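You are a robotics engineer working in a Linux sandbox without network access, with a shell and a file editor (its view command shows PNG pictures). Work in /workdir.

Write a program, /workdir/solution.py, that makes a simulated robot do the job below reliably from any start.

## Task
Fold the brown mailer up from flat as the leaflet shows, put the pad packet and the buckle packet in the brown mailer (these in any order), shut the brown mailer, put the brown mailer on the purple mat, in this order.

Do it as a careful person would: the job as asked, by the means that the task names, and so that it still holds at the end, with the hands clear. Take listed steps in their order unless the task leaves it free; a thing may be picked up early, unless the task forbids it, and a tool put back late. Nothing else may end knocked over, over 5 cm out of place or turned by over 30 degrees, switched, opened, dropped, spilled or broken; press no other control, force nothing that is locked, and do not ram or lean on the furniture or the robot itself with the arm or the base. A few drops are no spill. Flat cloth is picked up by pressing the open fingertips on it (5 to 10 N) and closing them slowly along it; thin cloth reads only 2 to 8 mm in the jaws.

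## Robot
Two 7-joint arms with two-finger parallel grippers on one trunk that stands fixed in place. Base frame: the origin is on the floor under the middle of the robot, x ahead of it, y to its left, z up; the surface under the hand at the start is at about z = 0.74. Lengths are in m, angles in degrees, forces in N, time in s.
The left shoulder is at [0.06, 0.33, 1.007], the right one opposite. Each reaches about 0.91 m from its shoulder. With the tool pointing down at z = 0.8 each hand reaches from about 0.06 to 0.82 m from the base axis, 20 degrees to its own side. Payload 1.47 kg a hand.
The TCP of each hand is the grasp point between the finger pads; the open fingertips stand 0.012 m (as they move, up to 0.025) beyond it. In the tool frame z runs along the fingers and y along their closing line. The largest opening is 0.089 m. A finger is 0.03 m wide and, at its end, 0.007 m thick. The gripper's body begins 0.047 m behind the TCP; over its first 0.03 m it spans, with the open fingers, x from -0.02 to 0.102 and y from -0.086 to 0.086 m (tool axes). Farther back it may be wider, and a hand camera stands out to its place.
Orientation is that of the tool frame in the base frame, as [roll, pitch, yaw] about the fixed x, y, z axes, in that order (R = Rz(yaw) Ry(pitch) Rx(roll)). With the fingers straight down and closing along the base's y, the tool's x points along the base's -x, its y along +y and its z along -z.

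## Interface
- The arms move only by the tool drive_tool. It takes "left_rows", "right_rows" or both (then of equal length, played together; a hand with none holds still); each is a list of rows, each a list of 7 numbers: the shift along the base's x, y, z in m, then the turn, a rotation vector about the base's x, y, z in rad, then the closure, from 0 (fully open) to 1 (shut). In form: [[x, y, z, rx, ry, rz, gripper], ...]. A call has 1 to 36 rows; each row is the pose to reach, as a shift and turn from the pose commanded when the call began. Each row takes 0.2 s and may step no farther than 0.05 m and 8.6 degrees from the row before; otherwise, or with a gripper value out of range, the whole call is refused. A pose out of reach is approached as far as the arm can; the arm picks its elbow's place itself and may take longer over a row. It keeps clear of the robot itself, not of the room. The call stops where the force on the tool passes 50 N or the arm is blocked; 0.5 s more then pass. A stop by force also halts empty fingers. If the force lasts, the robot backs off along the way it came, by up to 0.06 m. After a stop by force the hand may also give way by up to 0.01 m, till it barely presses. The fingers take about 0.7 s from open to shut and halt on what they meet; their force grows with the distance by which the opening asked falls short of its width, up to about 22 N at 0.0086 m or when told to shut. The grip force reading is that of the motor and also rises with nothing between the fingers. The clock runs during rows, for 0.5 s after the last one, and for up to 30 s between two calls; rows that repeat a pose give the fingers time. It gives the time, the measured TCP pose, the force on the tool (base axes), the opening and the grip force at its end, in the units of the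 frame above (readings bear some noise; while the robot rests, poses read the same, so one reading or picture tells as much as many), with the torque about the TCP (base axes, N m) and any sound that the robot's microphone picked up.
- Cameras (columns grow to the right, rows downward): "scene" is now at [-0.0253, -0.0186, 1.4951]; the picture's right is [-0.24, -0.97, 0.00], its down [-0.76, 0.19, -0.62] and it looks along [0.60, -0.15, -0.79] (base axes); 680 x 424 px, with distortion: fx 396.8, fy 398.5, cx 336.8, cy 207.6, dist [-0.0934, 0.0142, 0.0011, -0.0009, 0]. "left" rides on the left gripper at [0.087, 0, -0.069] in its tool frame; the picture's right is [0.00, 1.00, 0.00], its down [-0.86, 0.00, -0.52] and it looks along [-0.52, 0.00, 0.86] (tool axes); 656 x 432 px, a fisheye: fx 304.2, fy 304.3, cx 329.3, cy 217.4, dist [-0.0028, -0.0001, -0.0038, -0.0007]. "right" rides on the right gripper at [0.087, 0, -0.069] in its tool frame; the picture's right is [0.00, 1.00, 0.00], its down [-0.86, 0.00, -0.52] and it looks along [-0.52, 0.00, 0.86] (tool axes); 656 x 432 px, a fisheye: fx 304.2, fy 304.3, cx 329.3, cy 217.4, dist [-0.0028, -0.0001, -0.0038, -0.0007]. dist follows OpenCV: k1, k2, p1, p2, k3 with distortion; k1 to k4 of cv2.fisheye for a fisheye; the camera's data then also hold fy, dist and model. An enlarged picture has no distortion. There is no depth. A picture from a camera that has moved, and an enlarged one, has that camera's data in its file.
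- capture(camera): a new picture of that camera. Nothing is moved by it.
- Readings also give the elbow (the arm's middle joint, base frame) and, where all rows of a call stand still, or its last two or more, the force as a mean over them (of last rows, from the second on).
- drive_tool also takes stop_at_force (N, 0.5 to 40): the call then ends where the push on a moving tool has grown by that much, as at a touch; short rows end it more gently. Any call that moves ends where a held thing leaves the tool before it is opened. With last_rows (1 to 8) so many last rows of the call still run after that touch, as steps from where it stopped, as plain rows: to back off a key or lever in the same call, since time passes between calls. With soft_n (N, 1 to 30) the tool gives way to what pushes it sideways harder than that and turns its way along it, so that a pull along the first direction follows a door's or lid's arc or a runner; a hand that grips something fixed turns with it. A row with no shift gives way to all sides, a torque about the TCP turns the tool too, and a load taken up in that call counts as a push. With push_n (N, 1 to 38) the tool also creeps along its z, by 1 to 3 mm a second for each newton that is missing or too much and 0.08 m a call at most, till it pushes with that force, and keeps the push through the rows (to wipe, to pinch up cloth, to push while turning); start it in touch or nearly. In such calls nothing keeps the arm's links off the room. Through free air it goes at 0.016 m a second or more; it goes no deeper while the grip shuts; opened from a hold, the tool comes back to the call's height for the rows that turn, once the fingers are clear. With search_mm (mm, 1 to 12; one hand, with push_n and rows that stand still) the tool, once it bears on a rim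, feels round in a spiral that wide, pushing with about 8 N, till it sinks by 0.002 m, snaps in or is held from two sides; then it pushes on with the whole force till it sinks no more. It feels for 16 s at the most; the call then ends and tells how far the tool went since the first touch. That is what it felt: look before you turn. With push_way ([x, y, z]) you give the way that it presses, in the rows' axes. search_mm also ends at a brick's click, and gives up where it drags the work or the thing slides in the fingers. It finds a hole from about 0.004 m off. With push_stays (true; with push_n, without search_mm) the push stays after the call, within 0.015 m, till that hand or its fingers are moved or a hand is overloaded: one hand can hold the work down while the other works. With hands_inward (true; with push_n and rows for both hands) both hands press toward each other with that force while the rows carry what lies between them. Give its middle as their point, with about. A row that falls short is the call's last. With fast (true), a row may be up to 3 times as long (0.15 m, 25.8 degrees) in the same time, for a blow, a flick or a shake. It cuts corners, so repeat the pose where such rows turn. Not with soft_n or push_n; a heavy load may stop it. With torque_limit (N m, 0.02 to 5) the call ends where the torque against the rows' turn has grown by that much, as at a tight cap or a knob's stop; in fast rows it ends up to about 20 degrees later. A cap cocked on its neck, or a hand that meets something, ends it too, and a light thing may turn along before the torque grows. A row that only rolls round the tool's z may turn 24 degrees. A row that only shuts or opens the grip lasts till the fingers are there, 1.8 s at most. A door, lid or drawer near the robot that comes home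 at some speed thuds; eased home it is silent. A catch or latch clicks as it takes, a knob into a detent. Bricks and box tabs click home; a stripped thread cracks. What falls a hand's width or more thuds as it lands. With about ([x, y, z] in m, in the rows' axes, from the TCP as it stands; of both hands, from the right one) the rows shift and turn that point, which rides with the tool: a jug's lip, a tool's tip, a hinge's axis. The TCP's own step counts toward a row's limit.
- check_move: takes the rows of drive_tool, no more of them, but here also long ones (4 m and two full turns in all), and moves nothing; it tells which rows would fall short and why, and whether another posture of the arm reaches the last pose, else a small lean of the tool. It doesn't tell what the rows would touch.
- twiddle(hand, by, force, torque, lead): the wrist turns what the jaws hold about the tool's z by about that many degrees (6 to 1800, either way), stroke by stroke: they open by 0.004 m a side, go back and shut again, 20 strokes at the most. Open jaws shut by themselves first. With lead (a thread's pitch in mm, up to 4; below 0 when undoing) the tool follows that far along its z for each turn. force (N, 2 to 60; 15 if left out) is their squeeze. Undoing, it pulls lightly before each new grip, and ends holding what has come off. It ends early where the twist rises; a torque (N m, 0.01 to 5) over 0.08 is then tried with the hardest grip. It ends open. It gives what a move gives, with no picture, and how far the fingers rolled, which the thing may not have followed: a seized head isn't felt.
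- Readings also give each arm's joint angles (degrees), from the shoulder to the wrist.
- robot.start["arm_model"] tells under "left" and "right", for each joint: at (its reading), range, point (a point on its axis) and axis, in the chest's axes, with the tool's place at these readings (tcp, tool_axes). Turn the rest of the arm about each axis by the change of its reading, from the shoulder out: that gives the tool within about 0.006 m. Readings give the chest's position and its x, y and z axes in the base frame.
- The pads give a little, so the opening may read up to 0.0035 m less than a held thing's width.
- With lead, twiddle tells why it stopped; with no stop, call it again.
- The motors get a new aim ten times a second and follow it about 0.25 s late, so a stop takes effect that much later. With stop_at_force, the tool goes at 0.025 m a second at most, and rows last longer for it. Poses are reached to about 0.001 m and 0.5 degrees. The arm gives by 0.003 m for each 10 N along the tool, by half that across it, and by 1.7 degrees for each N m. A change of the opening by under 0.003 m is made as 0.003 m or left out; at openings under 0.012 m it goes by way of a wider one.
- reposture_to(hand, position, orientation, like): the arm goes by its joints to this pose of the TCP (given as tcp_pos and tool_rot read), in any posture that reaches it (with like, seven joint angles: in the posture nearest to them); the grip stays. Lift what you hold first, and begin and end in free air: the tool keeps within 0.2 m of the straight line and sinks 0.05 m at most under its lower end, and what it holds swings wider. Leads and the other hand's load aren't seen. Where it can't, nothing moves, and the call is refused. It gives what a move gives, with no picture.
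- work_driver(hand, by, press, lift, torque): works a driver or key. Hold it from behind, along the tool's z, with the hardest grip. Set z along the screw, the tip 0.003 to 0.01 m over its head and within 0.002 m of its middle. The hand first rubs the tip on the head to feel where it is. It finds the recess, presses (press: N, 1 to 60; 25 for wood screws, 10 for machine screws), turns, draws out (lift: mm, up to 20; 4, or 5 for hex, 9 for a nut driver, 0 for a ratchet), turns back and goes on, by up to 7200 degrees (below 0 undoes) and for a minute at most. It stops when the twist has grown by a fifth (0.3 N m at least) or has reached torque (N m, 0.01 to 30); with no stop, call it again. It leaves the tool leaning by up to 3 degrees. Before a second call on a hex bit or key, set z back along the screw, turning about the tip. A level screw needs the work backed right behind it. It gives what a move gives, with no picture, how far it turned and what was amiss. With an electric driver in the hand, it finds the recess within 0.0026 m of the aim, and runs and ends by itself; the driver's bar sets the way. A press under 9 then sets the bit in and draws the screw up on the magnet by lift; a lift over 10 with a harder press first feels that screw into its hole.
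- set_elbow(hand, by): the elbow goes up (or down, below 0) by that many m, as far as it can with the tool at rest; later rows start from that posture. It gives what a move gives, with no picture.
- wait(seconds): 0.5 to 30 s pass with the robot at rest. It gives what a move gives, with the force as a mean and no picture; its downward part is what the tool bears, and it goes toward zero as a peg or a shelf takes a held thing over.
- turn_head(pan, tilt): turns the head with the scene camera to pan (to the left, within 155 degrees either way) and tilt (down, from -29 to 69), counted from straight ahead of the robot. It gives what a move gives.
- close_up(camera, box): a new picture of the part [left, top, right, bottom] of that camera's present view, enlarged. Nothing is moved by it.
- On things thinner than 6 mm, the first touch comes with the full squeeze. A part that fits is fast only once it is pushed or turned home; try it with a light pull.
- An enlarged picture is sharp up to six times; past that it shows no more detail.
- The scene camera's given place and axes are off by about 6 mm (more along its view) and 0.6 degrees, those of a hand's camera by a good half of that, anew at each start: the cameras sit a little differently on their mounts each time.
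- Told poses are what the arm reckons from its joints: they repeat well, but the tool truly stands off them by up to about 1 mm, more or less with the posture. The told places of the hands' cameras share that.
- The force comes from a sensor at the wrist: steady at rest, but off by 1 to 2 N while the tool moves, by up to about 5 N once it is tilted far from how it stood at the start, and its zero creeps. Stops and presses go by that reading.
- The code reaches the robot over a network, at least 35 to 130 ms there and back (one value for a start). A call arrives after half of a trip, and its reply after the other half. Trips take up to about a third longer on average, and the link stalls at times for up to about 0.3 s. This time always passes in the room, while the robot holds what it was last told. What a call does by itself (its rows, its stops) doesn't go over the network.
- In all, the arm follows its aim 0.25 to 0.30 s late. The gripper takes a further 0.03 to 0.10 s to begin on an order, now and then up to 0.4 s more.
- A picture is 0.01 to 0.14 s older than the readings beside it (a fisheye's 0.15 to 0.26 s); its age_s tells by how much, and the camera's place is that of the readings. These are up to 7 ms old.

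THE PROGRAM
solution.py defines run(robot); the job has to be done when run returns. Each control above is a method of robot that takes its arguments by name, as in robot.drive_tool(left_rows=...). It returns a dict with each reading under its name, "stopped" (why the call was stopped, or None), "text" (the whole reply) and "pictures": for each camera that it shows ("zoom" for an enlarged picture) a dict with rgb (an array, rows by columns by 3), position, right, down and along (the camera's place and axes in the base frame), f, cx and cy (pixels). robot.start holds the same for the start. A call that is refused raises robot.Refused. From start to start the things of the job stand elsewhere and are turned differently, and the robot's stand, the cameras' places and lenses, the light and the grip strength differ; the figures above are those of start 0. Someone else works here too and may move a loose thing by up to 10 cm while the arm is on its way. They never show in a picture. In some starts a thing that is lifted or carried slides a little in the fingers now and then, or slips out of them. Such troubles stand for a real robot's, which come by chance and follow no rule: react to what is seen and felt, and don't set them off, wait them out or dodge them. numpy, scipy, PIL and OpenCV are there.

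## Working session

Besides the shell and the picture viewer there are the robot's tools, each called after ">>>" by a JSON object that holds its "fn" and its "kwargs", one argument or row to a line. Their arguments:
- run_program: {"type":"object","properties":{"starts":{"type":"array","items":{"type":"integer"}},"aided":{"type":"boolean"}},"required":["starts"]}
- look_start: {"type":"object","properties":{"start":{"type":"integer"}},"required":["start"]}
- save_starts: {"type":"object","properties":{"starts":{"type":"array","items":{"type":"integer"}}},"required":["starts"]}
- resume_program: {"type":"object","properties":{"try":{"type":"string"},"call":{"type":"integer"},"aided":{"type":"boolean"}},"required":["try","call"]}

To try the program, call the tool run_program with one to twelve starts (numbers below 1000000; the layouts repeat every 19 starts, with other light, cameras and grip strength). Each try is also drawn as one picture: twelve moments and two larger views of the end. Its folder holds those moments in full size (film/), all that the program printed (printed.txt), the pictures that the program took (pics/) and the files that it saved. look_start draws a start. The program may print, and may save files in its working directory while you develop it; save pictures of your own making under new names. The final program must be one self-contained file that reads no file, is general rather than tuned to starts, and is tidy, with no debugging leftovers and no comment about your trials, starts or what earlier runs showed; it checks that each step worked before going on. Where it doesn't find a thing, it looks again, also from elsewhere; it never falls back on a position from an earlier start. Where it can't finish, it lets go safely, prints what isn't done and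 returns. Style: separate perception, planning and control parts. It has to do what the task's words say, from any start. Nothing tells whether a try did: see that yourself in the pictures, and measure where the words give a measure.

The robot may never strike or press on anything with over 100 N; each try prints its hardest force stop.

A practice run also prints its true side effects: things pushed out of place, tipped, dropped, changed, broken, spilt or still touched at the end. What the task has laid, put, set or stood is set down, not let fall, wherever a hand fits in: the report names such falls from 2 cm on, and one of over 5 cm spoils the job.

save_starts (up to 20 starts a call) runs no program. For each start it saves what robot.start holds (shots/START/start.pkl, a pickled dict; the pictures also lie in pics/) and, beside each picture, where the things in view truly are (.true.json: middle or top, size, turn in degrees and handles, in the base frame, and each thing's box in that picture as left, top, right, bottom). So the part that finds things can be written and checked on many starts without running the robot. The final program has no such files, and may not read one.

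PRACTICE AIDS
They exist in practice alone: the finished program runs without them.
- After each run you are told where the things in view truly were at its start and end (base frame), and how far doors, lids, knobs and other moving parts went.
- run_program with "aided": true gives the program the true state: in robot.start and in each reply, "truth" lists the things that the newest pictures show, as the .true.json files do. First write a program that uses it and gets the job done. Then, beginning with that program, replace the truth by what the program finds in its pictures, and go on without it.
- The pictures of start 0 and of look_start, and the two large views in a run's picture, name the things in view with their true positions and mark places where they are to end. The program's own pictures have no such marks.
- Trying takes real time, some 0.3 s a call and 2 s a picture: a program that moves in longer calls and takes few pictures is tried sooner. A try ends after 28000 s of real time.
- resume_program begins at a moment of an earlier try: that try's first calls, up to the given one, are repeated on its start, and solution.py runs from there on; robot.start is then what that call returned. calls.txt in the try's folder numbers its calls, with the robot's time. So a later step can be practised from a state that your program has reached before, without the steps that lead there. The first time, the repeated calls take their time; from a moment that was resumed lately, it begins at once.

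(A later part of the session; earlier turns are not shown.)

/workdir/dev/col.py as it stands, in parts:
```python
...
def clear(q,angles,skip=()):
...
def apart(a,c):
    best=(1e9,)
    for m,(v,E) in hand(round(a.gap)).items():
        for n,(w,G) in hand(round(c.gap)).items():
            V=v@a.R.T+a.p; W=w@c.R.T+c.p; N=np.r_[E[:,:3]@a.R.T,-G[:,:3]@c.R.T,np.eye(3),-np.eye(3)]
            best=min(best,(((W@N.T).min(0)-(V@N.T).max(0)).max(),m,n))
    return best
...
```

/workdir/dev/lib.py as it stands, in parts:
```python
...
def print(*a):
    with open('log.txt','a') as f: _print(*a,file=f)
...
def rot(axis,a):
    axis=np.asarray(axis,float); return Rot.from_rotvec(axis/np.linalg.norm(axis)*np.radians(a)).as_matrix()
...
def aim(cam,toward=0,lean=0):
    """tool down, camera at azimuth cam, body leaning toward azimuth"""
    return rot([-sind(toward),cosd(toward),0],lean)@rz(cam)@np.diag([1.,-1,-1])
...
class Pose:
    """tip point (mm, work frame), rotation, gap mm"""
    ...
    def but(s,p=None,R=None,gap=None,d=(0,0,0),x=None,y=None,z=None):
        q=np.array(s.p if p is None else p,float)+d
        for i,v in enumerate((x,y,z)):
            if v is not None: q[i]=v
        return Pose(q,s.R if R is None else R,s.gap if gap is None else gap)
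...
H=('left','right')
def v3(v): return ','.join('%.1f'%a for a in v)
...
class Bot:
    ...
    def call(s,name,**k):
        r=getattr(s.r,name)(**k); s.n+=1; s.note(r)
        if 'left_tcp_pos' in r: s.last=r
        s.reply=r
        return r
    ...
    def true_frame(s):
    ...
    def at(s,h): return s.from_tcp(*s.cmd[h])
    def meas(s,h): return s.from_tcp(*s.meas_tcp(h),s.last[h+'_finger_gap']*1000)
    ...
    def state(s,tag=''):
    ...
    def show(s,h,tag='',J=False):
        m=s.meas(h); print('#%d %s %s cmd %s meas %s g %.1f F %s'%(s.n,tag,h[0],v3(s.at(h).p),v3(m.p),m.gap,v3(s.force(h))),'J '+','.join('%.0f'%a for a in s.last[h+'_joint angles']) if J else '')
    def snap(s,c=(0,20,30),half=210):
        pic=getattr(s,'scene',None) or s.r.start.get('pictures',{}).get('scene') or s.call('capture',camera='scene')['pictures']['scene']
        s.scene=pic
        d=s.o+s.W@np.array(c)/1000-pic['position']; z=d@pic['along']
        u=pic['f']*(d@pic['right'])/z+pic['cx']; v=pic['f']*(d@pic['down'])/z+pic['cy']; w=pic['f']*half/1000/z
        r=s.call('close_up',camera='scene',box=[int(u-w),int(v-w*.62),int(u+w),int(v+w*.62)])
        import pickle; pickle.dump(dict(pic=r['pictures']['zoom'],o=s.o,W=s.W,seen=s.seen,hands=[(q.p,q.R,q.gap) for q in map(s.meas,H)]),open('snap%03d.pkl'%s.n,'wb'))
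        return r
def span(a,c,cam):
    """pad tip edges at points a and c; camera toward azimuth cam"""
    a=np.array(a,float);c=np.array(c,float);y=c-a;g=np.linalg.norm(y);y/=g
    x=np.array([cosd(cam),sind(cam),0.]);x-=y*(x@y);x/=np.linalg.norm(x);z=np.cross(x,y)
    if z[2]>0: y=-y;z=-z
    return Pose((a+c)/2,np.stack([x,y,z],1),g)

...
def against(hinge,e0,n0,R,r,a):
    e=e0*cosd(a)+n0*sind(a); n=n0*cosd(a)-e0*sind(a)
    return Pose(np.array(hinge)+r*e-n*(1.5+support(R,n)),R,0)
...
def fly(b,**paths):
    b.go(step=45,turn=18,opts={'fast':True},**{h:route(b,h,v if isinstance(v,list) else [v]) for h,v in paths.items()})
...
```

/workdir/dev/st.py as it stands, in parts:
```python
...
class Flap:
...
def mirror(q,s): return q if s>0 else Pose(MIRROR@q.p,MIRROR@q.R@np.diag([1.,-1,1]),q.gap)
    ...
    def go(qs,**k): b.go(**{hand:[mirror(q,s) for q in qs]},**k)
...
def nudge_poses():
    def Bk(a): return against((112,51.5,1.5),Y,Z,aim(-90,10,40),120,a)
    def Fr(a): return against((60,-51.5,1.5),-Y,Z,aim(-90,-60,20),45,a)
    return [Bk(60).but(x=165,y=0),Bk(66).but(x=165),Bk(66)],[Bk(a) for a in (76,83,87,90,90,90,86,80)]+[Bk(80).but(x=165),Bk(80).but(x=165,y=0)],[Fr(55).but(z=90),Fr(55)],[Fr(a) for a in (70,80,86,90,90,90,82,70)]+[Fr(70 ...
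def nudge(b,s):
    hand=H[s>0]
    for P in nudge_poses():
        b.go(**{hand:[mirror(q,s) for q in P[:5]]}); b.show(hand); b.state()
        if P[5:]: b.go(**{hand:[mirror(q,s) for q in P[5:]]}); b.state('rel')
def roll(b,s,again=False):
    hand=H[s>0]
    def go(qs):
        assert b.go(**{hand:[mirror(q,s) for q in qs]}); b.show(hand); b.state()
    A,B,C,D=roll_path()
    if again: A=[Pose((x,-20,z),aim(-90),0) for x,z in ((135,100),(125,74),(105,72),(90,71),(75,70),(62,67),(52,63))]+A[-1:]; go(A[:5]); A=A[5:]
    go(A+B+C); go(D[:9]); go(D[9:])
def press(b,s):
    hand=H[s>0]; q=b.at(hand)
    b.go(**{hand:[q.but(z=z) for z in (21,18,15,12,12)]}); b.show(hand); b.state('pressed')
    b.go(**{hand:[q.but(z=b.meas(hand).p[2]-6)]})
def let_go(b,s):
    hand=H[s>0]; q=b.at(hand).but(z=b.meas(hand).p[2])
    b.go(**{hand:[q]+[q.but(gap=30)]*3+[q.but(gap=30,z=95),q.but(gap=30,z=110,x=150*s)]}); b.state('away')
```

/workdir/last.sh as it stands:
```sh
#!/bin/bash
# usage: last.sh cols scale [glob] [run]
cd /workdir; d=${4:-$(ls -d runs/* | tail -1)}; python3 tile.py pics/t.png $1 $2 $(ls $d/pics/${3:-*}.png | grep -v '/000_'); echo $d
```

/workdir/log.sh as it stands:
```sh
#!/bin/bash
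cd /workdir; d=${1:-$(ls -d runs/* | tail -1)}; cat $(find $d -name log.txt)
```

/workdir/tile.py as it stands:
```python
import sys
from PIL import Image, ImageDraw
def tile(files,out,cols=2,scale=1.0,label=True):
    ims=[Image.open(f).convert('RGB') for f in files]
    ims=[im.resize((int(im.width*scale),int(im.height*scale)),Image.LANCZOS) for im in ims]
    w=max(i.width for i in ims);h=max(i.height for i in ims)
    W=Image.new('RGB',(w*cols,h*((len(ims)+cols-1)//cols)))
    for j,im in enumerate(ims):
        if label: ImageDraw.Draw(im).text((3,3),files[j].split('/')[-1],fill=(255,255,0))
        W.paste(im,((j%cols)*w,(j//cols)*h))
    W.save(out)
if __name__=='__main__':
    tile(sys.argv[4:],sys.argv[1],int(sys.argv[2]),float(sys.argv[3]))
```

>>> {"fn": "resume_program", "kwargs": {
  "try": "034_start10",
  "call": 113,
  "aided": true
}}

```text
start 10: the program ran to its end; ended at 282 s after 32 calls; force stops 0; side effects: spares box right side is still touched; spares box right inner is still touched; picture: runs/039_start10/film.png
truly, at the start (base frame, m): brown mailer middle [0.483, 0.019, 0.741], turned -103.0 degrees; pad packet middle [0.728, 0.32, 0.748], turned -75.0 degrees; brown mailer inside top [0.486, 0.018, 0.743], turned -103.0 degrees; buckle packet middle [0.71, 0.427, 0.748], turned -177.0 degrees; purple mat top [0.57, -0.35, 0.742], turned -90.0 degrees; brown mailer right wall top middle [0.449, -0.126, 0.741], turned to -0.0 degrees (shut 90.0, open 0.0); brown mailer right outer wall middle [0.456, -0.095, 0.741], turned to -0.0 degrees (shut 90.0, open 0.0); brown mailer right inner wall middle [0.441, -0.156, 0.741], turned to -0.0 degrees (shut 90.0, open 0.0); brown mailer right front ear middle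 [0.382, -0.068, 0.741], turned to -0.0 degrees (shut 90.0, open 0.0); brown mailer right back ear middle [0.535, -0.104, 0.741], turned to 0.0 degrees (shut 90.0, open 0.0); brown mailer front wall middle [0.405, 0.037, 0.741], turned to 0.0 degrees (shut 90.0, open 0.0); brown mailer back wall middle [0.561, 0.0, 0.741], turned to -0.0 degrees (shut 90.0, open 0.0); brown mailer right lid wing middle [0.615, -0.113, 0.741], turned to 0.0 degrees (shut 90.0, open 0.0); lamp box middle [0.46, 0.771, 0.761], turned -3.0 degrees; brown mailer lid middle [0.637, -0.017, 0.741], turned to -0.0 degrees (shut 90.0, open 0.0); pad box middle [0.46, 0.859, 0.756], turned -2.0 degrees
truly, at the end (base frame, m): brown mailer middle [0.479, 0.043, 0.742], turned -91.0 degrees; pad packet middle [0.728, 0.32, 0.748], turned -75.0 degrees; brown mailer inside top [0.483, 0.042, 0.743], turned -91.0 degrees; buckle packet middle [0.71, 0.427, 0.748], turned -177.0 degrees; purple mat top [0.57, -0.35, 0.742], turned -90.0 degrees; brown mailer right wall top middle [0.478, -0.043, 0.799], turned to 76.6 degrees (shut 90.0, open 0.0); brown mailer right front ear middle [0.445, -0.042, 0.771], turned to 89.5 degrees (shut 90.0, open 0.0); brown mailer right inner wall middle [0.478, -0.039, 0.772], turned to 103.7 degrees (shut 90.0, open 0.0); brown mailer right outer wall middle [0.478, -0.046, 0.77], turned to 89.8 degrees (shut 90.0, open 0.0); brown mailer right back ear middle [0.51, -0.043, 0.771], turned to 89.5 degrees (shut 90.0, open 0.0); brown mailer front wall middle [0.424, 0.043, 0.77], turned to 82.9 degrees (shut 90.0, open 0.0); brown mailer left wall top middle [0.48, 0.128, 0.8], turned to 71.4 degrees (shut 90.0, open 0.0); brown mailer right lid wing middle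 [0.541, -0.056, 0.848], turned to 0.4 degrees (shut 90.0, open 0.0); brown mailer left lid wing middle [0.545, 0.139, 0.848], turned to -0.9 degrees (shut 90.0, open 0.0); brown mailer back wall middle [0.534, 0.042, 0.77], turned to 82.9 degrees (shut 90.0, open 0.0); brown mailer left outer wall middle [0.48, 0.131, 0.77], turned to 89.8 degrees (shut 90.0, open 0.0)
truly, parts that move: brown mailer right wall top turns from 90 (shut) to 0 (open) degrees: -0 at the start, -0 to 76.6 on the way, 76.6 at the end; brown mailer right outer wall turns from 90 (shut) to 0 (open) degrees: -0 at the start, -0 to 90.4 on the way, 89.8 at the end; brown mailer right inner wall turns from 90 (shut) to 0 (open) degrees: -0 at the start, -0 to 110.4 on the way, 103.7 at the end; brown mailer right front ear turns from 90 (shut) to 0 (open) degrees: -0 at the start, -0 to 89.9 on the way, 89.5 at the end; brown mailer right back ear turns from 90 (shut) to 0 (open) degrees: 0 at the start, 0 to 89.9 on the way, 89.5 at the end; brown mailer front wall turns from 90 (shut) to 0 (open) degrees: 0 at the start, 0 to 82.9 on the way, 82.9 at the end; brown mailer back wall turns from 90 (shut) to 0 (open) degrees: -0 at the start, -0 to 82.9 on the way, 82.9 at the end; brown mailer right lid wing turns from 90 (shut) to 0 (open) degrees: 0 at the start, 0 to 0.4 on the way, 0.4 at the end
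```

```bash
cd /workdir; ./log.sh | cut -c1-200 | grep -v ' a [0-9]'; ./last.sh 2 0.7 '*zoom'
```

```text
frame 0.4776 0.0396 -90.91
#0 : F=82 B=81 LFe=-34 LBe=-32 RFe=90 RBe=90 Ro=90 Rt=70 Ri=110 | box -0.4,0.4,1.0 yaw -91 tilt 0
#5  l cmd -53.0,29.9,20.0 meas -53.0,30.6,20.5 g 0.0 F -0.2,-0.6,0.1 J -31,34,46,148,-15,-21,-144
#5 : LBe=164 Rt=71 Ri=109 Lw=-1 | box -1.4,0.4,2.0 yaw -91 tilt 0
#6 :  | box -1.4,1.4,1.0 yaw -91 tilt 0
#9 rel: Lo=1 | box -1.4,1.4,1.0 yaw -91 tilt 0
#12  l cmd -53.5,-27.6,20.0 meas -53.3,-27.6,20.6 g 0.0 F 0.1,0.7,0.2 J -61,56,67,142,-74,15,-108
#12 : LFe=166 LBe=95 Lo=0 Rt=72 Ri=108 | box -1.4,1.4,2.0 yaw -91 tilt 0
#13 :  | box -2.4,1.3,2.0 yaw -91 tilt 0
#15 rel: LFe=95 | box -2.4,1.3,2.0 yaw -91 tilt 0
frame 0.4786 0.0417 -90.91
#15  r cmd 86.7,-19.1,26.3 meas 84.7,-18.2,26.0 g 9.2 F 2.5,-1.0,17.2 
#18 edge l cmd -174.1,-27.0,2.2 meas -176.2,-26.3,4.1 g 61.2 F -3.6,-0.9,5.6 J -66,48,75,138,-62,46,-126
#19 pre: B=82 Lt=1 Li=1 Rt=73 Ri=107 | box -0.4,0.4,2.0 yaw -91 tilt 0
#24 cracked: Lo=10 Lt=7 Li=1 | box -0.4,0.4,2.0 yaw -91 tilt 0
#25  l cmd -142.1,-27.0,78.2 meas -142.4,-27.3,78.4 g 60.4 F -1.2,-0.6,0.0 
#25 : Lo=30 Lt=17 Li=9 | box -0.4,0.4,2.0 yaw -91 tilt 1
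#26  l cmd -37.3,-27.0,103.1 meas -37.7,-27.2,103.6 g 60.4 F -0.7,-0.5,0.3 J -50,42,86,127,-46,55,-118
#26 : lid=1 Lo=91 Rt=75 Ri=106 | box -0.4,0.4,2.0 yaw -91 tilt 1
#28  l cmd -69.0,-20.0,47.2 meas -69.8,-20.2,47.0 g 46.4 F 0.2,0.6,0.8 
#28 : LFe=89 LBe=90 Lo=86 Lt=78 Li=34 Rt=76 Ri=105 | box -0.4,0.4,1.0 yaw -91 tilt 0
#29  l cmd -85.0,-20.0,23.1 meas -84.2,-20.5,22.1 g 11.2 F 2.7,0.4,-1.0 
#29 : F=83 B=84 Lo=90 Lt=71 Li=107 | box -0.4,0.4,3.0 yaw -91 tilt 1
#30  l cmd -84.9,-20.0,24.0 meas -85.6,-20.3,23.0 g 9.2 F 1.6,0.1,-2.6 
#30 : Li=109 Rt=76 Ri=104 | box -0.4,0.4,3.0 yaw -91 tilt 1
#31 away: B=83 Lt=71 | box -1.4,0.4,2.0 yaw -91 tilt 0
runs/039_start10
```

View /workdir/pics/t.png

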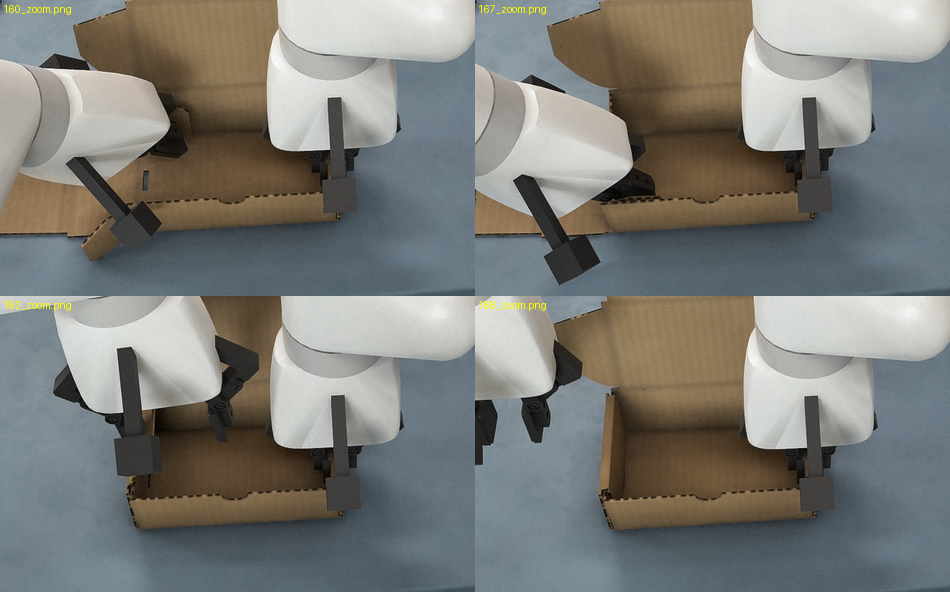

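```bash
cd /workdir/dev; sed -i 's/(76,83,87,90,90,90,86,80)/(76,84,90,94,94,94,86,80)/; s/(70,80,86,90,90,90,82,70)/(70,80,87,93,93,93,82,70)/' st.py
cat > r.py <<'EOF'
def run(robot):
    b=Bot(robot); b.true_frame(); b.state()
    b.go(right=[b.at('right').but(d=(0,0,6),gap=4)]); b.show('right')
    b.go(right=[b.at('right').but(gap=7.5)]*3); b.show('right'); b.state()
    nudge(b,-1); b.show('right'); b.true_frame()
    q=Pose((-84.9,-20,24),aim(-90),30)
    b.go(left=[q.but(z=95),q]); b.go(left=[q.but(gap=0)]*4,right=[mirror(q,-1).but(gap=0)]*4); b.show('left'); b.show('right'); b.state()
    press(b,-1); press(b,1); let_go(b,-1); let_go(b,1); b.snap()
EOF
./mk st.py r.py
```

```text
(no output)
```

>>> {"fn": "resume_program", "kwargs": {
  "try": "039_start10",
  "call": 144,
  "aided": true
}}

```text
start 10: the program ran to its end; ended at 312 s after 18 calls; force stops 3, the hardest at 70 N; side effects: none; picture: runs/040_start10/film.png
truly, at the start (base frame, m): brown mailer middle [0.483, 0.019, 0.741], turned -103.0 degrees; pad packet middle [0.728, 0.32, 0.748], turned -75.0 degrees; brown mailer inside top [0.486, 0.018, 0.743], turned -103.0 degrees; buckle packet middle [0.71, 0.427, 0.748], turned -177.0 degrees; purple mat top [0.57, -0.35, 0.742], turned -90.0 degrees; brown mailer right wall top middle [0.449, -0.126, 0.741], turned to -0.0 degrees (shut 90.0, open 0.0); brown mailer right outer wall middle [0.456, -0.095, 0.741], turned to -0.0 degrees (shut 90.0, open 0.0); brown mailer right inner wall middle [0.441, -0.156, 0.741], turned to -0.0 degrees (shut 90.0, open 0.0); brown mailer right front ear middle [0.382, -0.068, 0.741], turned to -0.0 degrees (shut 90.0, open 0.0); brown mailer right back ear middle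 [0.535, -0.104, 0.741], turned to 0.0 degrees (shut 90.0, open 0.0); brown mailer front wall middle [0.405, 0.037, 0.741], turned to 0.0 degrees (shut 90.0, open 0.0); brown mailer back wall middle [0.561, 0.0, 0.741], turned to -0.0 degrees (shut 90.0, open 0.0); brown mailer right lid wing middle [0.615, -0.113, 0.741], turned to 0.0 degrees (shut 90.0, open 0.0); lamp box middle [0.46, 0.771, 0.761], turned -3.0 degrees; brown mailer lid middle [0.637, -0.017, 0.741], turned to -0.0 degrees (shut 90.0, open 0.0); pad box middle [0.46, 0.859, 0.756], turned -2.0 degrees
truly, at the end (base frame, m): brown mailer middle [0.483, 0.034, 0.741], turned -91.0 degrees; brown mailer inside top [0.487, 0.034, 0.743], turned -91.0 degrees; buckle packet middle [0.71, 0.427, 0.748], turned -177.0 degrees; purple mat top [0.57, -0.35, 0.742], turned -90.0 degrees; brown mailer left inner wall middle [0.485, 0.149, 0.803], turned to 6.8 degrees (shut 90.0, open 0.0); brown mailer right lid wing middle [0.53, -0.065, 0.849], turned to 0.4 degrees (shut 90.0, open 0.0); brown mailer left lid wing middle [0.534, 0.131, 0.849], turned to 1.3 degrees (shut 90.0, open 0.0); brown mailer right wall top middle [0.481, -0.051, 0.799], turned to 75.3 degrees (shut 90.0, open 0.0); brown mailer left wall top middle [0.486, 0.167, 0.778], turned to 83.2 degrees (shut 90.0, open 0.0); brown mailer right outer wall middle [0.481, -0.054, 0.77], turned to 89.7 degrees (shut 90.0, open 0.0); brown mailer right inner wall middle [0.481, -0.047, 0.773], turned to 103.7 degrees (shut 90.0, open 0.0); brown mailer right front ear middle [0.452, -0.05, 0.769], turned to 89.5 degrees (shut 90.0, open 0.0); brown mailer left outer wall middle [0.485, 0.146, 0.758], turned to 36.0 degrees (shut 90.0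, open 0.0); brown mailer left front ear middle [0.455, 0.122, 0.769], turned to 84.0 degrees (shut 90.0, open 0.0); brown mailer right back ear middle [0.51, -0.052, 0.768], turned to 89.5 degrees (shut 90.0, open 0.0); brown mailer left back ear middle [0.513, 0.119, 0.768], turned to 89.0 degrees (shut 90.0, open 0.0)
truly, parts that move: brown mailer right wall top turns from 90 (shut) to 0 (open) degrees: -0 at the start, -0 to 76.8 on the way, 75.3 at the end; brown mailer right outer wall turns from 90 (shut) to 0 (open) degrees: -0 at the start, -0 to 90.4 on the way, 89.7 at the end; brown mailer right inner wall turns from 90 (shut) to 0 (open) degrees: -0 at the start, -0 to 110.4 on the way, 103.7 at the end; brown mailer right front ear turns from 90 (shut) to 0 (open) degrees: -0 at the start, -0 to 89.9 on the way, 89.5 at the end; brown mailer right back ear turns from 90 (shut) to 0 (open) degrees: 0 at the start, 0 to 89.9 on the way, 89.5 at the end; brown mailer front wall turns from 90 (shut) to 0 (open) degrees: 0 at the start, 0 to 91.3 on the way, 89.7 at the end; brown mailer back wall turns from 90 (shut) to 0 (open) degrees: -0 at the start, -0 to 90.5 on the way, 90.4 at the end; brown mailer right lid wing turns from 90 (shut) to 0 (open) degrees: 0 at the start, 0 to 0.4 on the way, 0.4 at the end
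```

```bash
cd /workdir; ./log.sh | cut -c1-200 | grep -v ' a [0-9]'; ./last.sh 1 1 '*zoom'
```

```text
frame 0.4788 0.0426 -90.68
#0 : F=83 B=83 RFe=90 RBe=90 Lo=90 Lt=71 Ro=90 Rt=77 Ri=104 Lw=-1 | box -0.4,0.2,2.0 yaw -91 tilt 0
#1  r cmd 85.0,-18.3,31.3 meas 86.4,-20.2,25.6 g 9.6 F -0.5,0.7,2.7 
#2  r cmd 85.0,-18.3,31.3 meas 86.9,-20.3,25.6 g 9.6 F -0.7,0.6,3.1 
#2 :  | box 2.6,-1.8,1.0 yaw -90 tilt 0
#3  l cmd -112.0,116.6,103.9 meas -112.5,116.3,104.2 g 0.0 F 0.1,0.0,0.1 
#3 : lid=1 LBe=89 | box 2.6,-1.8,1.0 yaw -91 tilt 0
#4  l cmd -112.0,59.4,122.3 meas -112.9,59.4,122.7 g 0.0 F -0.1,0.1,0.0 
#4 : B=90 Lo=51 Lt=46 Li=63 Lw=3 | box 1.6,-2.8,1.0 yaw -90 tilt 0
#5 rel: Lw=1 | box 2.6,-2.8,1.0 yaw -91 tilt 0
#6  l cmd -60.0,-91.5,28.5 meas -60.6,-91.9,28.8 g 0.0 F 0.3,0.0,0.1 
#6 : B=89 LFe=87 | box 2.6,-2.8,1.0 yaw -91 tilt 0
#7  l cmd -60.0,-64.1,47.2 meas -60.9,-64.8,47.6 g 0.0 F -0.2,-1.8,-0.1 
#7 : F=91 B=93 Lo=51 | box 2.6,0.2,2.0 yaw -92 tilt 1
#8 rel: B=90 | box 2.6,-1.8,1.0 yaw -91 tilt 0
#8  r cmd 85.0,-18.3,31.3 meas 87.1,-20.2,25.1 g 9.6 F 1.2,0.1,3.4 
frame 0.4774 0.0400 -90.99
   #9 STOPPED stopped in row 6 (left hand): the force on the tool passed its limit at 56 N (the readings are from after the stop); the commanded pose is now the measured one
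   #10 STOPPED stopped in row 3 (left hand): the force on the tool passed its limit at 51 N (the readings are from after the stop); the commanded pose is now the measured one
#10  l cmd -92.1,-14.4,47.5 meas -92.1,-14.4,46.8 g 21.1 F -0.7,-0.2,4.8 
#10  r cmd 88.7,-15.7,25.7 meas 88.7,-15.7,25.2 g 9.6 F 3.0,-0.3,2.6 
#10 : F=90 LFe=82 Lo=25 Lt=130 Li=-10 | box 4.0,2.7,2.0 yaw -91 tilt 0
   #11 STOPPED stopped in row 3 (left hand): the force on the tool passed its limit at 70 N (the readings are from after the stop); the commanded pose is now the measured one
#11  l cmd -91.8,-10.8,43.9 meas -91.8,-10.8,43.2 g 20.8 F -1.5,-2.1,4.3 
#11 pressed: F=92 LFe=81 Lo=23 Lt=144 Li=-22 | box 5.9,5.7,2.0 yaw -91 tilt 0
#13  r cmd 88.7,-15.7,12.0 meas 90.0,-13.3,25.1 g 9.6 F 11.0,-9.2,30.7 
#13 pressed: Lt=146 Li=-24 | box 5.9,5.7,1.0 yaw -91 tilt 0
#15 away: F=90 Lo=37 Lt=83 Li=7 | box 4.9,5.7,1.0 yaw -91 tilt 0
#16 away: B=92 LFe=84 Rt=75 | box 5.9,5.7,1.0 yaw -91 tilt 0
runs/040_start10
```

View /workdir/pics/t.png

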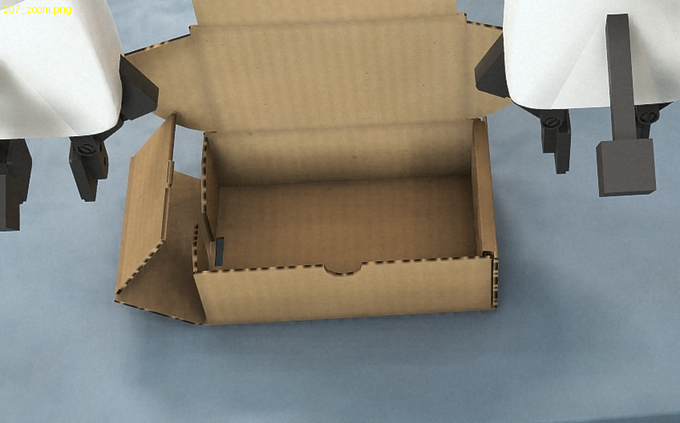

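```bash
cd /workdir/dev; sed -i "s/snd=\[l for l in r\['text'\].split('\\\\n') if 'sound' in l or 'heard' in l or 'click' in l\]/snd=[l[:120] for l in r['text'].split('\\\\n') if not l.startswith(('left_','right_','chest','head','truth','time','right j','left j','stop'))]/" lib.py; grep -n "snd=" lib.py
cat >> st.py <<'EOF'
def crest(b,s):
    hand=H[s>0]; q=Pose((81*s,-20,75),aim(-90),0)
    b.go(**{hand:[q.but(z=100),q,q.but(z=66)]})
    for z in (61,58,55,52,49):
        assert b.go(**{hand:q.but(z=z)}); b.show(hand); b.state()
    b.call('wait',seconds=3); b.go(**{hand:[q.but(z=60),q.but(z=95)]}); b.state('rel')
EOF
cat > r.py <<'EOF'
def run(robot):
    b=Bot(robot); b.true_frame(); b.state()
    q=Pose((84.9,-20,24),aim(-90),0); b.go(right=[b.at('right').but(gap=0)]*3+[b.at('right').but(gap=0,d=(0,0,-2))]); b.show('right'); b.true_frame()
    roll(b,-1,True); let_go(b,-1); b.snap(); assert b.things['brown mailer left outer wall']['now']>85
    crest(b,-1); let_go(b,1); b.true_frame(); b.go(left=b.at('left').but(x=-150)); crest(b,1); b.go(right=b.at('right').but(x=150)); b.snap()
EOF
./mk st.py r.py
```

```text
95:            snd=[l[:120] for l in r['text'].split('\n') if not l.startswith(('left_','right_','chest','head','truth','time','right j','left j','stop'))]
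```

>>> {"fn": "resume_program", "kwargs": {
  "try": "040_start10",
  "call": 152,
  "aided": true
}}

```text
start 10: the program ran to its end; ended at 316 s after 8 calls; force stops 0; side effects: spares box right side is still touched; spares box right inner is still touched; picture: runs/041_start10/film.png
truly, at the start (base frame, m): brown mailer middle [0.483, 0.019, 0.741], turned -103.0 degrees; pad packet middle [0.728, 0.32, 0.748], turned -75.0 degrees; brown mailer inside top [0.486, 0.018, 0.743], turned -103.0 degrees; buckle packet middle [0.71, 0.427, 0.748], turned -177.0 degrees; purple mat top [0.57, -0.35, 0.742], turned -90.0 degrees; brown mailer right wall top middle [0.449, -0.126, 0.741], turned to -0.0 degrees (shut 90.0, open 0.0); brown mailer right outer wall middle [0.456, -0.095, 0.741], turned to -0.0 degrees (shut 90.0, open 0.0); brown mailer right inner wall middle [0.441, -0.156, 0.741], turned to -0.0 degrees (shut 90.0, open 0.0); brown mailer right front ear middle [0.382, -0.068, 0.741], turned to -0.0 degrees (shut 90.0, open 0.0); brown mailer right back ear middle [0.535, -0.104, 0.741], turned to 0.0 degrees (shut 90.0, open 0.0); brown mailer front wall middle [0.405, 0.037, 0.741], turned to 0.0 degrees (shut 90.0, open 0.0); brown mailer back wall middle [0.561, 0.0, 0.741], turned to -0.0 degrees (shut 90.0, open 0.0); brown mailer right lid wing middle [0.615, -0.113, 0.741], turned to 0.0 degrees (shut 90.0, open 0.0); lamp box middle [0.46, 0.771, 0.761], turned -3.0 degrees; brown mailer lid middle [0.637, -0.017, 0.741], turned to -0.0 degrees (shut 90.0, open 0.0); pad box middle [0.46, 0.859, 0.756], turned -2.0 degrees
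truly, at the end (base frame, m): brown mailer middle [0.477, 0.041, 0.741], turned -91.0 degrees; pad packet middle [0.728, 0.32, 0.748], turned -75.0 degrees; brown mailer inside top [0.481, 0.041, 0.743], turned -91.0 degrees; buckle packet middle [0.71, 0.427, 0.748], turned -177.0 degrees; purple mat top [0.57, -0.35, 0.742], turned -90.0 degrees; brown mailer right wall top middle [0.476, -0.044, 0.799], turned to 76.5 degrees (shut 90.0, open 0.0); brown mailer right front ear middle [0.448, -0.044, 0.768], turned to 89.5 degrees (shut 90.0, open 0.0); brown mailer right inner wall middle [0.476, -0.041, 0.772], turned to 103.8 degrees (shut 90.0, open 0.0); brown mailer right outer wall middle [0.476, -0.048, 0.77], turned to 89.8 degrees (shut 90.0, open 0.0); brown mailer right back ear middle [0.505, -0.045, 0.768], turned to 89.5 degrees (shut 90.0, open 0.0); brown mailer left inner wall middle [0.478, 0.167, 0.799], turned to 53.8 degrees (shut 90.0, open 0.0); brown mailer left lid wing middle [0.527, 0.138, 0.849], turned to 1.3 degrees (shut 90.0, open 0.0); brown mailer right lid wing middle [0.525, -0.057, 0.849], turned to 0.4 degrees (shut 90.0, open 0.0); brown mailer front wall middle [0.426, 0.041, 0.77], turned to 91.2 degrees (shut 90.0, open 0.0); brown mailer left wall top middle [0.479, 0.18, 0.773], turned to 38.5 degrees (shut 90.0, open 0.0); brown mailer back wall middle [0.528, 0.04, 0.77], turned to 90.4 degrees (shut 90.0, open 0.0)
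truly, parts that move: brown mailer right wall top turns from 90 (shut) to 0 (open) degrees: -0 at the start, -0 to 76.8 on the way, 76.5 at the end; brown mailer right outer wall turns from 90 (shut) to 0 (open) degrees: -0 at the start, -0 to 90 on the way, 89.8 at the end; brown mailer right inner wall turns from 90 (shut) to 0 (open) degrees: -0 at the start, -0 to 103.8 on the way, 103.8 at the end; brown mailer right front ear turns from 90 (shut) to 0 (open) degrees: -0 at the start, -0 to 89.5 on the way, 89.5 at the end; brown mailer right back ear turns from 90 (shut) to 0 (open) degrees: 0 at the start, 0 to 89.5 on the way, 89.5 at the end; brown mailer front wall turns from 90 (shut) to 0 (open) degrees: 0 at the start, 0 to 91.3 on the way, 91.2 at the end; brown mailer back wall turns from 90 (shut) to 0 (open) degrees: -0 at the start, -0 to 90.5 on the way, 90.4 at the end; brown mailer right lid wing turns from 90 (shut) to 0 (open) degrees: 0 at the start, 0 to 0.4 on the way, 0.4 at the end
```

```bash
cd /workdir; ./log.sh | cut -c1-200 | grep -v ' a [0-9]'; ./last.sh 2 .8 '*zoom'
```

```text
frame 0.4774 0.0400 -90.99
#0 : F=91 B=90 LFe=87 RFe=90 RBe=90 Lo=51 Lt=46 Li=63 Ro=90 Rt=77 Ri=104 | box 0.1,-0.4,1.0 yaw -91 tilt 0
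#1  r cmd 84.7,-18.5,23.0 meas 84.7,-18.5,25.0 g 9.6 F 2.1,-1.1,7.9 
frame 0.4774 0.0400 -90.99
#2  l cmd -75.0,-20.0,70.0 meas -74.9,-20.2,69.8 g 0.0 F 0.1,-0.1,0.0 
#2 : F=90 B=92 LBe=89 Lo=52 Lt=48 Li=64 Lw=1 | box 0.1,-0.4,1.0 yaw -91 tilt 0
#3  l cmd -69.0,-20.0,47.2 meas -68.8,-20.0,47.6 g 46.4 F 0.3,-0.1,0.0 
#3 : Lo=32 Lt=38 Li=53 | box -0.9,-0.4,1.0 yaw -91 tilt 0
#4  l cmd -85.0,-20.0,23.1 meas -84.8,-20.1,23.1 g 11.5 F 0.6,0.0,0.5 
#4 : Lo=16 Lt=49 Li=69 | box -0.9,-0.4,1.0 yaw -91 tilt 0
#5  l cmd -84.9,-20.0,24.0 meas -85.0,-20.2,24.2 g 3.2 F -0.4,-0.3,-0.3 
#5 : LFe=90 Lo=20 | box -0.9,-0.4,2.0 yaw -91 tilt 0
#6 away: F=91 B=90 Lo=30 Lt=38 Li=54 | box -0.9,-0.4,1.0 yaw -91 tilt 0
File "solution.py", line 338, in run | AssertionError | 
runs/041_start10
```

View /workdir/pics/t.png

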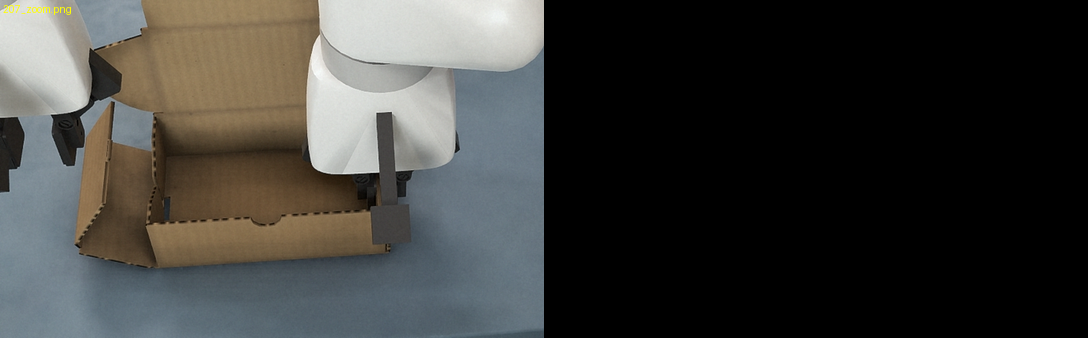

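```bash
cd /workdir/dev; python3 - <<'EOF'
s=open('st.py').read()
a=s.index("    if again: A=["); c=s.index("def press(b,s)")
s=s[:a]+'''    if again:
        P=[span((xi,-20,zi),(xo,-20,zo),-90) for xi,zi,xo,zo in ((125,115,167,83),(118,76,160,42),(108,72,150,39),(98,69,140,37),(88,68,130,38),(77,68,120,40),(66,67,110,42),(56,65,100,44),(48,60,93,46),(46,54,92,46))]
        go(P[:5]); go(P[5:]+C[-1:])
    else: go(A+B+C)
    go(D[:9]); go(D[9:])
'''+s[c:]
open('st.py','w').write(s)
EOF
./mk st.py r.py
```

```text
(no output)
```

>>> {"fn": "resume_program", "kwargs": {
  "try": "040_start10",
  "call": 152,
  "aided": true
}}

```text
start 10: the program ran to its end; ended at 340 s after 28 calls; force stops 0; side effects: none; picture: runs/042_start10/film.png
truly, at the start (base frame, m): brown mailer middle [0.483, 0.019, 0.741], turned -103.0 degrees; pad packet middle [0.728, 0.32, 0.748], turned -75.0 degrees; brown mailer inside top [0.486, 0.018, 0.743], turned -103.0 degrees; buckle packet middle [0.71, 0.427, 0.748], turned -177.0 degrees; purple mat top [0.57, -0.35, 0.742], turned -90.0 degrees; brown mailer right wall top middle [0.449, -0.126, 0.741], turned to -0.0 degrees (shut 90.0, open 0.0); brown mailer right outer wall middle [0.456, -0.095, 0.741], turned to -0.0 degrees (shut 90.0, open 0.0); brown mailer right inner wall middle [0.441, -0.156, 0.741], turned to -0.0 degrees (shut 90.0, open 0.0); brown mailer right front ear middle [0.382, -0.068, 0.741], turned to -0.0 degrees (shut 90.0, open 0.0); brown mailer right back ear middle [0.535, -0.104, 0.741], turned to 0.0 degrees (shut 90.0, open 0.0); brown mailer front wall middle [0.405, 0.037, 0.741], turned to 0.0 degrees (shut 90.0, open 0.0); brown mailer back wall middle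 [0.561, 0.0, 0.741], turned to -0.0 degrees (shut 90.0, open 0.0); brown mailer right lid wing middle [0.615, -0.113, 0.741], turned to 0.0 degrees (shut 90.0, open 0.0); lamp box middle [0.46, 0.771, 0.761], turned -3.0 degrees; brown mailer lid middle [0.637, -0.017, 0.741], turned to -0.0 degrees (shut 90.0, open 0.0); pad box middle [0.46, 0.859, 0.756], turned -2.0 degrees
truly, at the end (base frame, m): brown mailer middle [0.477, 0.04, 0.741], turned -91.0 degrees; pad packet middle [0.728, 0.32, 0.748], turned -75.0 degrees; brown mailer inside top [0.481, 0.04, 0.743], turned -91.0 degrees; buckle packet middle [0.71, 0.427, 0.748], turned -177.0 degrees; purple mat top [0.57, -0.35, 0.742], turned -90.0 degrees; brown mailer left lid wing middle [0.527, 0.137, 0.849], turned to 1.3 degrees (shut 90.0, open 0.0); brown mailer right lid wing middle [0.525, -0.059, 0.849], turned to 0.4 degrees (shut 90.0, open 0.0); brown mailer left wall top middle [0.478, 0.125, 0.798], turned to 94.2 degrees (shut 90.0, open 0.0); brown mailer right wall top middle [0.476, -0.045, 0.798], turned to 94.2 degrees (shut 90.0, open 0.0); brown mailer left outer wall middle [0.478, 0.128, 0.77], turned to 89.5 degrees (shut 90.0, open 0.0); brown mailer right outer wall middle [0.476, -0.049, 0.77], turned to 89.5 degrees (shut 90.0, open 0.0); brown mailer right front ear middle [0.447, -0.045, 0.768], turned to 89.4 degrees (shut 90.0, open 0.0); brown mailer left front ear middle [0.449, 0.125, 0.768], turned to 89.5 degrees (shut 90.0, open 0.0); brown mailer left inner wall middle [0.478, 0.121, 0.77], turned to 85.0 degrees (shut 90.0, open 0.0); brown mailer right inner wall middle [0.476, -0.042, 0.77], turned to 85.1 degrees (shut 90.0, open 0.0); brown mailer lid middle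 [0.527, 0.039, 0.848], turned to 1.3 degrees (shut 90.0, open 0.0)
truly, parts that move: brown mailer right wall top turns from 90 (shut) to 0 (open) degrees: -0 at the start, -0 to 94.2 on the way, 94.2 at the end; brown mailer right outer wall turns from 90 (shut) to 0 (open) degrees: -0 at the start, -0 to 90.5 on the way, 89.5 at the end; brown mailer right inner wall turns from 90 (shut) to 0 (open) degrees: -0 at the start, -0 to 103.8 on the way, 85.1 at the end; brown mailer right front ear turns from 90 (shut) to 0 (open) degrees: -0 at the start, -0 to 90.1 on the way, 89.4 at the end; brown mailer right back ear turns from 90 (shut) to 0 (open) degrees: 0 at the start, 0 to 0 on the way, 0 at the end; brown mailer front wall turns from 90 (shut) to 0 (open) degrees: 0 at the start, 0 to 91.3 on the way, 90.8 at the end; brown mailer back wall turns from 90 (shut) to 0 (open) degrees: -0 at the start, -0 to 90.5 on the way, 90.4 at the end; brown mailer right lid wing turns from 90 (shut) to 0 (open) degrees: 0 at the start, 0 to 0.4 on the way, 0.4 at the end
```

```bash
cd /workdir; ./log.sh | cut -c1-200 | grep -v ' a [0-9]'; ./last.sh 2 .8 '*zoom'
```

```text
frame 0.4774 0.0400 -90.99
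#0 : F=91 B=90 lid=2 LFe=87 RFe=90 Lo=51 Lt=46 Li=63 Ro=90 Rt=77 Ri=104 | box 0.1,-0.4,1.0 yaw -91 tilt 0
#1  r cmd 84.7,-18.5,23.0 meas 84.7,-18.5,25.0 g 9.6 F 2.1,-1.1,7.9 
frame 0.4774 0.0400 -90.99
#2  l cmd -109.0,-20.0,53.0 meas -109.2,-19.4,53.4 g 53.2 F 0.0,0.0,-0.3 
#2 : F=90 B=92 LBe=89 Lw=1 | box 0.1,-0.4,1.0 yaw -91 tilt 0
#3  l cmd -69.0,-20.0,47.2 meas -69.3,-19.6,47.0 g 45.6 F -0.6,-0.5,0.2 
#3 : F=91 B=90 LFe=89 Lo=87 Lt=49 Li=66 | box -0.9,-0.4,2.0 yaw -91 tilt 0
#4  l cmd -85.0,-20.0,23.1 meas -84.3,-20.2,23.0 g 11.2 F 1.4,0.2,-1.3 
#4 : B=92 Lo=90 Lt=70 Li=107 | box -0.9,-0.4,3.0 yaw -91 tilt 1
#5  l cmd -84.9,-20.0,24.0 meas -85.6,-19.8,22.5 g 9.6 F 0.1,1.0,-2.2 
#5 : Li=110 | box -0.9,-0.4,3.0 yaw -91 tilt 1
#6 away: B=90 | box -0.9,-0.4,1.0 yaw -91 tilt 0
#10  l cmd -81.0,-20.0,61.0 meas -80.5,-20.1,61.3 g 0.0 F 0.1,-0.7,1.6 
#10 : F=90 B=92 Lt=74 Li=105 | box -0.9,-0.4,1.0 yaw -91 tilt 0
   #11 ['heard: click']
#11  l cmd -81.0,-20.0,58.0 meas -80.1,-20.1,60.1 g 0.0 F -0.2,-1.0,4.9 
#11 : B=90 Lt=81 Li=98 | box -0.9,-0.4,1.0 yaw -91 tilt 0
#12  l cmd -81.0,-20.0,55.0 meas -79.1,-19.9,59.3 g 0.0 F -0.3,-3.1,10.3 
#12 : Lt=84 Li=95 | box -0.9,-0.4,1.0 yaw -91 tilt 0
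#13  l cmd -81.0,-20.0,52.0 meas -79.1,-20.0,58.0 g 0.0 F 0.1,-4.5,13.9 
#13 : Lt=94 Li=85 | box -0.9,-0.4,1.0 yaw -91 tilt 0
#14  l cmd -81.0,-20.0,49.0 meas -79.1,-19.9,57.6 g 0.0 F -2.0,-6.3,19.7 
#14 :  | box -0.9,-0.4,1.0 yaw -91 tilt 0
#16 rel: F=91 | box -0.9,-0.4,2.0 yaw -91 tilt 0
#17 away: F=90 Rt=76 | box 0.1,-0.4,1.0 yaw -91 tilt 0
frame 0.4770 0.0403 -90.71
#20  r cmd 81.0,-20.0,61.0 meas 81.0,-19.8,61.3 g 0.0 F 0.3,-0.2,0.8 
#20 : F=91 | box 0.3,0.0,1.0 yaw -91 tilt 0
#21  r cmd 81.0,-20.0,58.0 meas 80.4,-19.6,60.7 g 0.0 F 0.7,-1.1,4.8 
#21 : Rt=79 Ri=100 | box -0.7,-0.0,1.0 yaw -91 tilt 0
   #22 ['heard: click']
#22  r cmd 81.0,-20.0,55.0 meas 80.1,-19.5,60.4 g 0.0 F 1.7,-3.0,10.2 
#22 : Rt=80 Ri=99 | box -0.7,-0.0,1.0 yaw -91 tilt 0
#23  r cmd 81.0,-20.0,52.0 meas 79.9,-19.3,59.1 g 0.0 F 2.8,-4.5,14.2 
#23 : Rt=93 Ri=86 | box -0.7,-0.0,1.0 yaw -91 tilt 0
#24  r cmd 81.0,-20.0,49.0 meas 79.8,-19.2,58.8 g 0.0 F 4.2,-6.3,21.2 
#24 : Rt=94 Ri=85 | box -0.7,-0.0,1.0 yaw -91 tilt 0
#26 rel:  | box 0.3,0.0,1.0 yaw -91 tilt 0
runs/042_start10
```

View /workdir/pics/t.png

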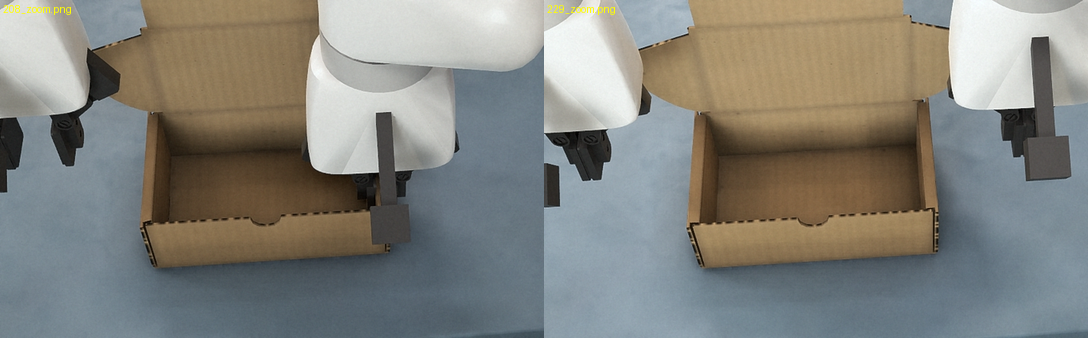

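```bash
cd /workdir/dev
cat >> st.py <<'EOF'
def wall_grip(s,gap=0): return Pose((84.9*s,-18,26),aim(-90,-90,22),gap)
def tuck_pose(a,gap=4,cam=180):
    Q=rot(X,a); h=np.array([0,51.5,158.1])
    return Pose(h+Q@np.array([50,0,27.]),Q@aim(cam,0,np.interp(a,(0,110),(60,84))),gap)
def wing_pose(a,r=38,z=112):
    tw=np.interp(a,(0,120),(8,-35))
    return against((77,51.5,z),X,-Y,aim(tw-115,tw,72),r,a)
EOF
cat > e5.py <<'EOF'
exec(open('/workdir/dev/col.py').read())
T=dict(F=90,B=90,RFe=90,RBe=90,LFe=90,LBe=90,Ro=90,Rt=90,Ri=90,Lo=90,Lt=90,Li=90)
L=wall_grip(-1,9)
for a in (0,40,80,100,120,130,140): print(a,'%.0f %s %s'%clear(tuck_pose(a),dict(T,tuck=a),skip=('tuck',)),'| %.0f %s %s'%clear(L,dict(T,tuck=a),skip=('Lo','Li','Lt','LFe','LBe')),'| %.0f %s %s'%apart(L,tuck_pose(a)))
for a in (-30,0,40,80,100,120,140,165): print(a,v3(wing_pose(a).p),'%.0f %s %s'%clear(wing_pose(a),dict(T,tuck=70,Rw=max(a,0)),skip=('Rw',)),'| %.0f %s %s'%apart(L,wing_pose(a)))
EOF
python3 e5.py
```

```text
0 6 tuck link-1 | -1 Li link-1 | 83 shell fing-1
40 6 tuck link-1 | -1 Li link-1 | 82 shell fing-1
80 7 tuck link-1 | -1 Li link-1 | 81 shell fing-1
100 7 Rw shell | -1 Li link-1 | 82 shell fing-1
120 -6 Rw shell | -1 Li link-1 | 82 shell fing-1
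130 -8 Rw link-1 | -1 Li link-1 | 81 shell fing-1
140 -13 Rw link-1 | -1 Li link-1 | 81 shell fing-1
-30 101.1,85.8,112.0 21 Rw link-1 | 132 shell fing1
0 115.0,68.6,112.0 17 Rw link-1 | 146 shell fing1
40 115.1,37.8,112.0 23 Rw link-1 | 143 shell fing1
80 92.6,15.7,112.0 21 lid fing1 | 118 link-1 fing1
100 77.7,12.8,112.0 15 lid fing1 | 102 link-1 fing1
120 62.8,15.8,112.0 13 lid fing1 | 86 shell fing-1
140 51.2,23.2,112.0 8 lid fing1 | 75 shell fing-1
165 43.0,31.4,112.0 4 lid fing1 | 67 shell fing-1
```

```bash
cd /workdir/dev; sed -i 's/np.array(\[50,0,27.\])/np.array([55,0,27.])/' st.py
cat >> st.py <<'EOF'
def grip_wall(b,s):
    hand=H[s>0]; q=wall_grip(s,30)
    fly(b,**{hand:q.but(d=(0,-30,70))}); assert b.go(**{hand:[q,q.but(gap=14)]+[q.but(gap=0)]*3+[q.but(gap=0,d=(0,0,-3))]}); b.show(hand,'grip',1); b.true_frame()
def ungrip(b,s):
    hand=H[s>0]; q=b.at(hand).but(z=b.meas(hand).p[2])
    b.go(**{hand:[q]+[q.but(gap=30)]*3+[q.but(gap=30,d=(0,-30,70))]})
def tuck(b):
    q=tuck_pose(0,30); fly(b,right=[b.at('right').but(x=190,z=200),q.but(d=(70,0,40))]); b.show('right',J=1)
    assert b.go(right=[q,q.but(gap=12)]+[tuck_pose(0,2)]*3); b.show('right',J=1); b.state(); b.snap((0,20,100))
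    for a in (40,80,104,128):
        assert b.go(right=[tuck_pose(v,2) for v in range(a-(32 if a<90 else 16),a+1,8)]); b.show('right',a,1); b.state()
    b.call('wait',seconds=4); b.snap((0,20,100))
    q=tuck_pose(75,24); b.go(right=[tuck_pose(v,2) for v in (115,100,85,75)]+[q,q,q.but(d=(90,0,0))]); b.state('rel')
def wing(b,s,end=165):
    hand=H[s>0]
    def go(qs): assert b.go(**{hand:[mirror(q,s) for q in qs]}); b.show(hand,J=1); b.state()
    q=wing_pose(-15,42)
    fly(b,**{hand:[mirror(v,s) for v in (q.but(x=170,y=20,z=140),q.but(x=165))]})
    go([q]+[wing_pose(a,42) for a in (0,15,30,45)]); go([wing_pose(a,40) for a in (60,75,90)]); go([wing_pose(a) for a in list(range(105,end-5,15))+[end]])
    b.call('wait',seconds=4); b.snap((0,20,100))
    go([wing_pose(a) for a in (140,115,90,70)]+[wing_pose(70).but(d=(60,-15,20))])
EOF
cat > r.py <<'EOF'
def run(robot):
    b=Bot(robot); b.true_frame(); b.state()
    grip_wall(b,-1); tuck(b); wing(b,1); b.snap((0,20,100))
EOF
./mk st.py r.py
```

```text
(no output)
```

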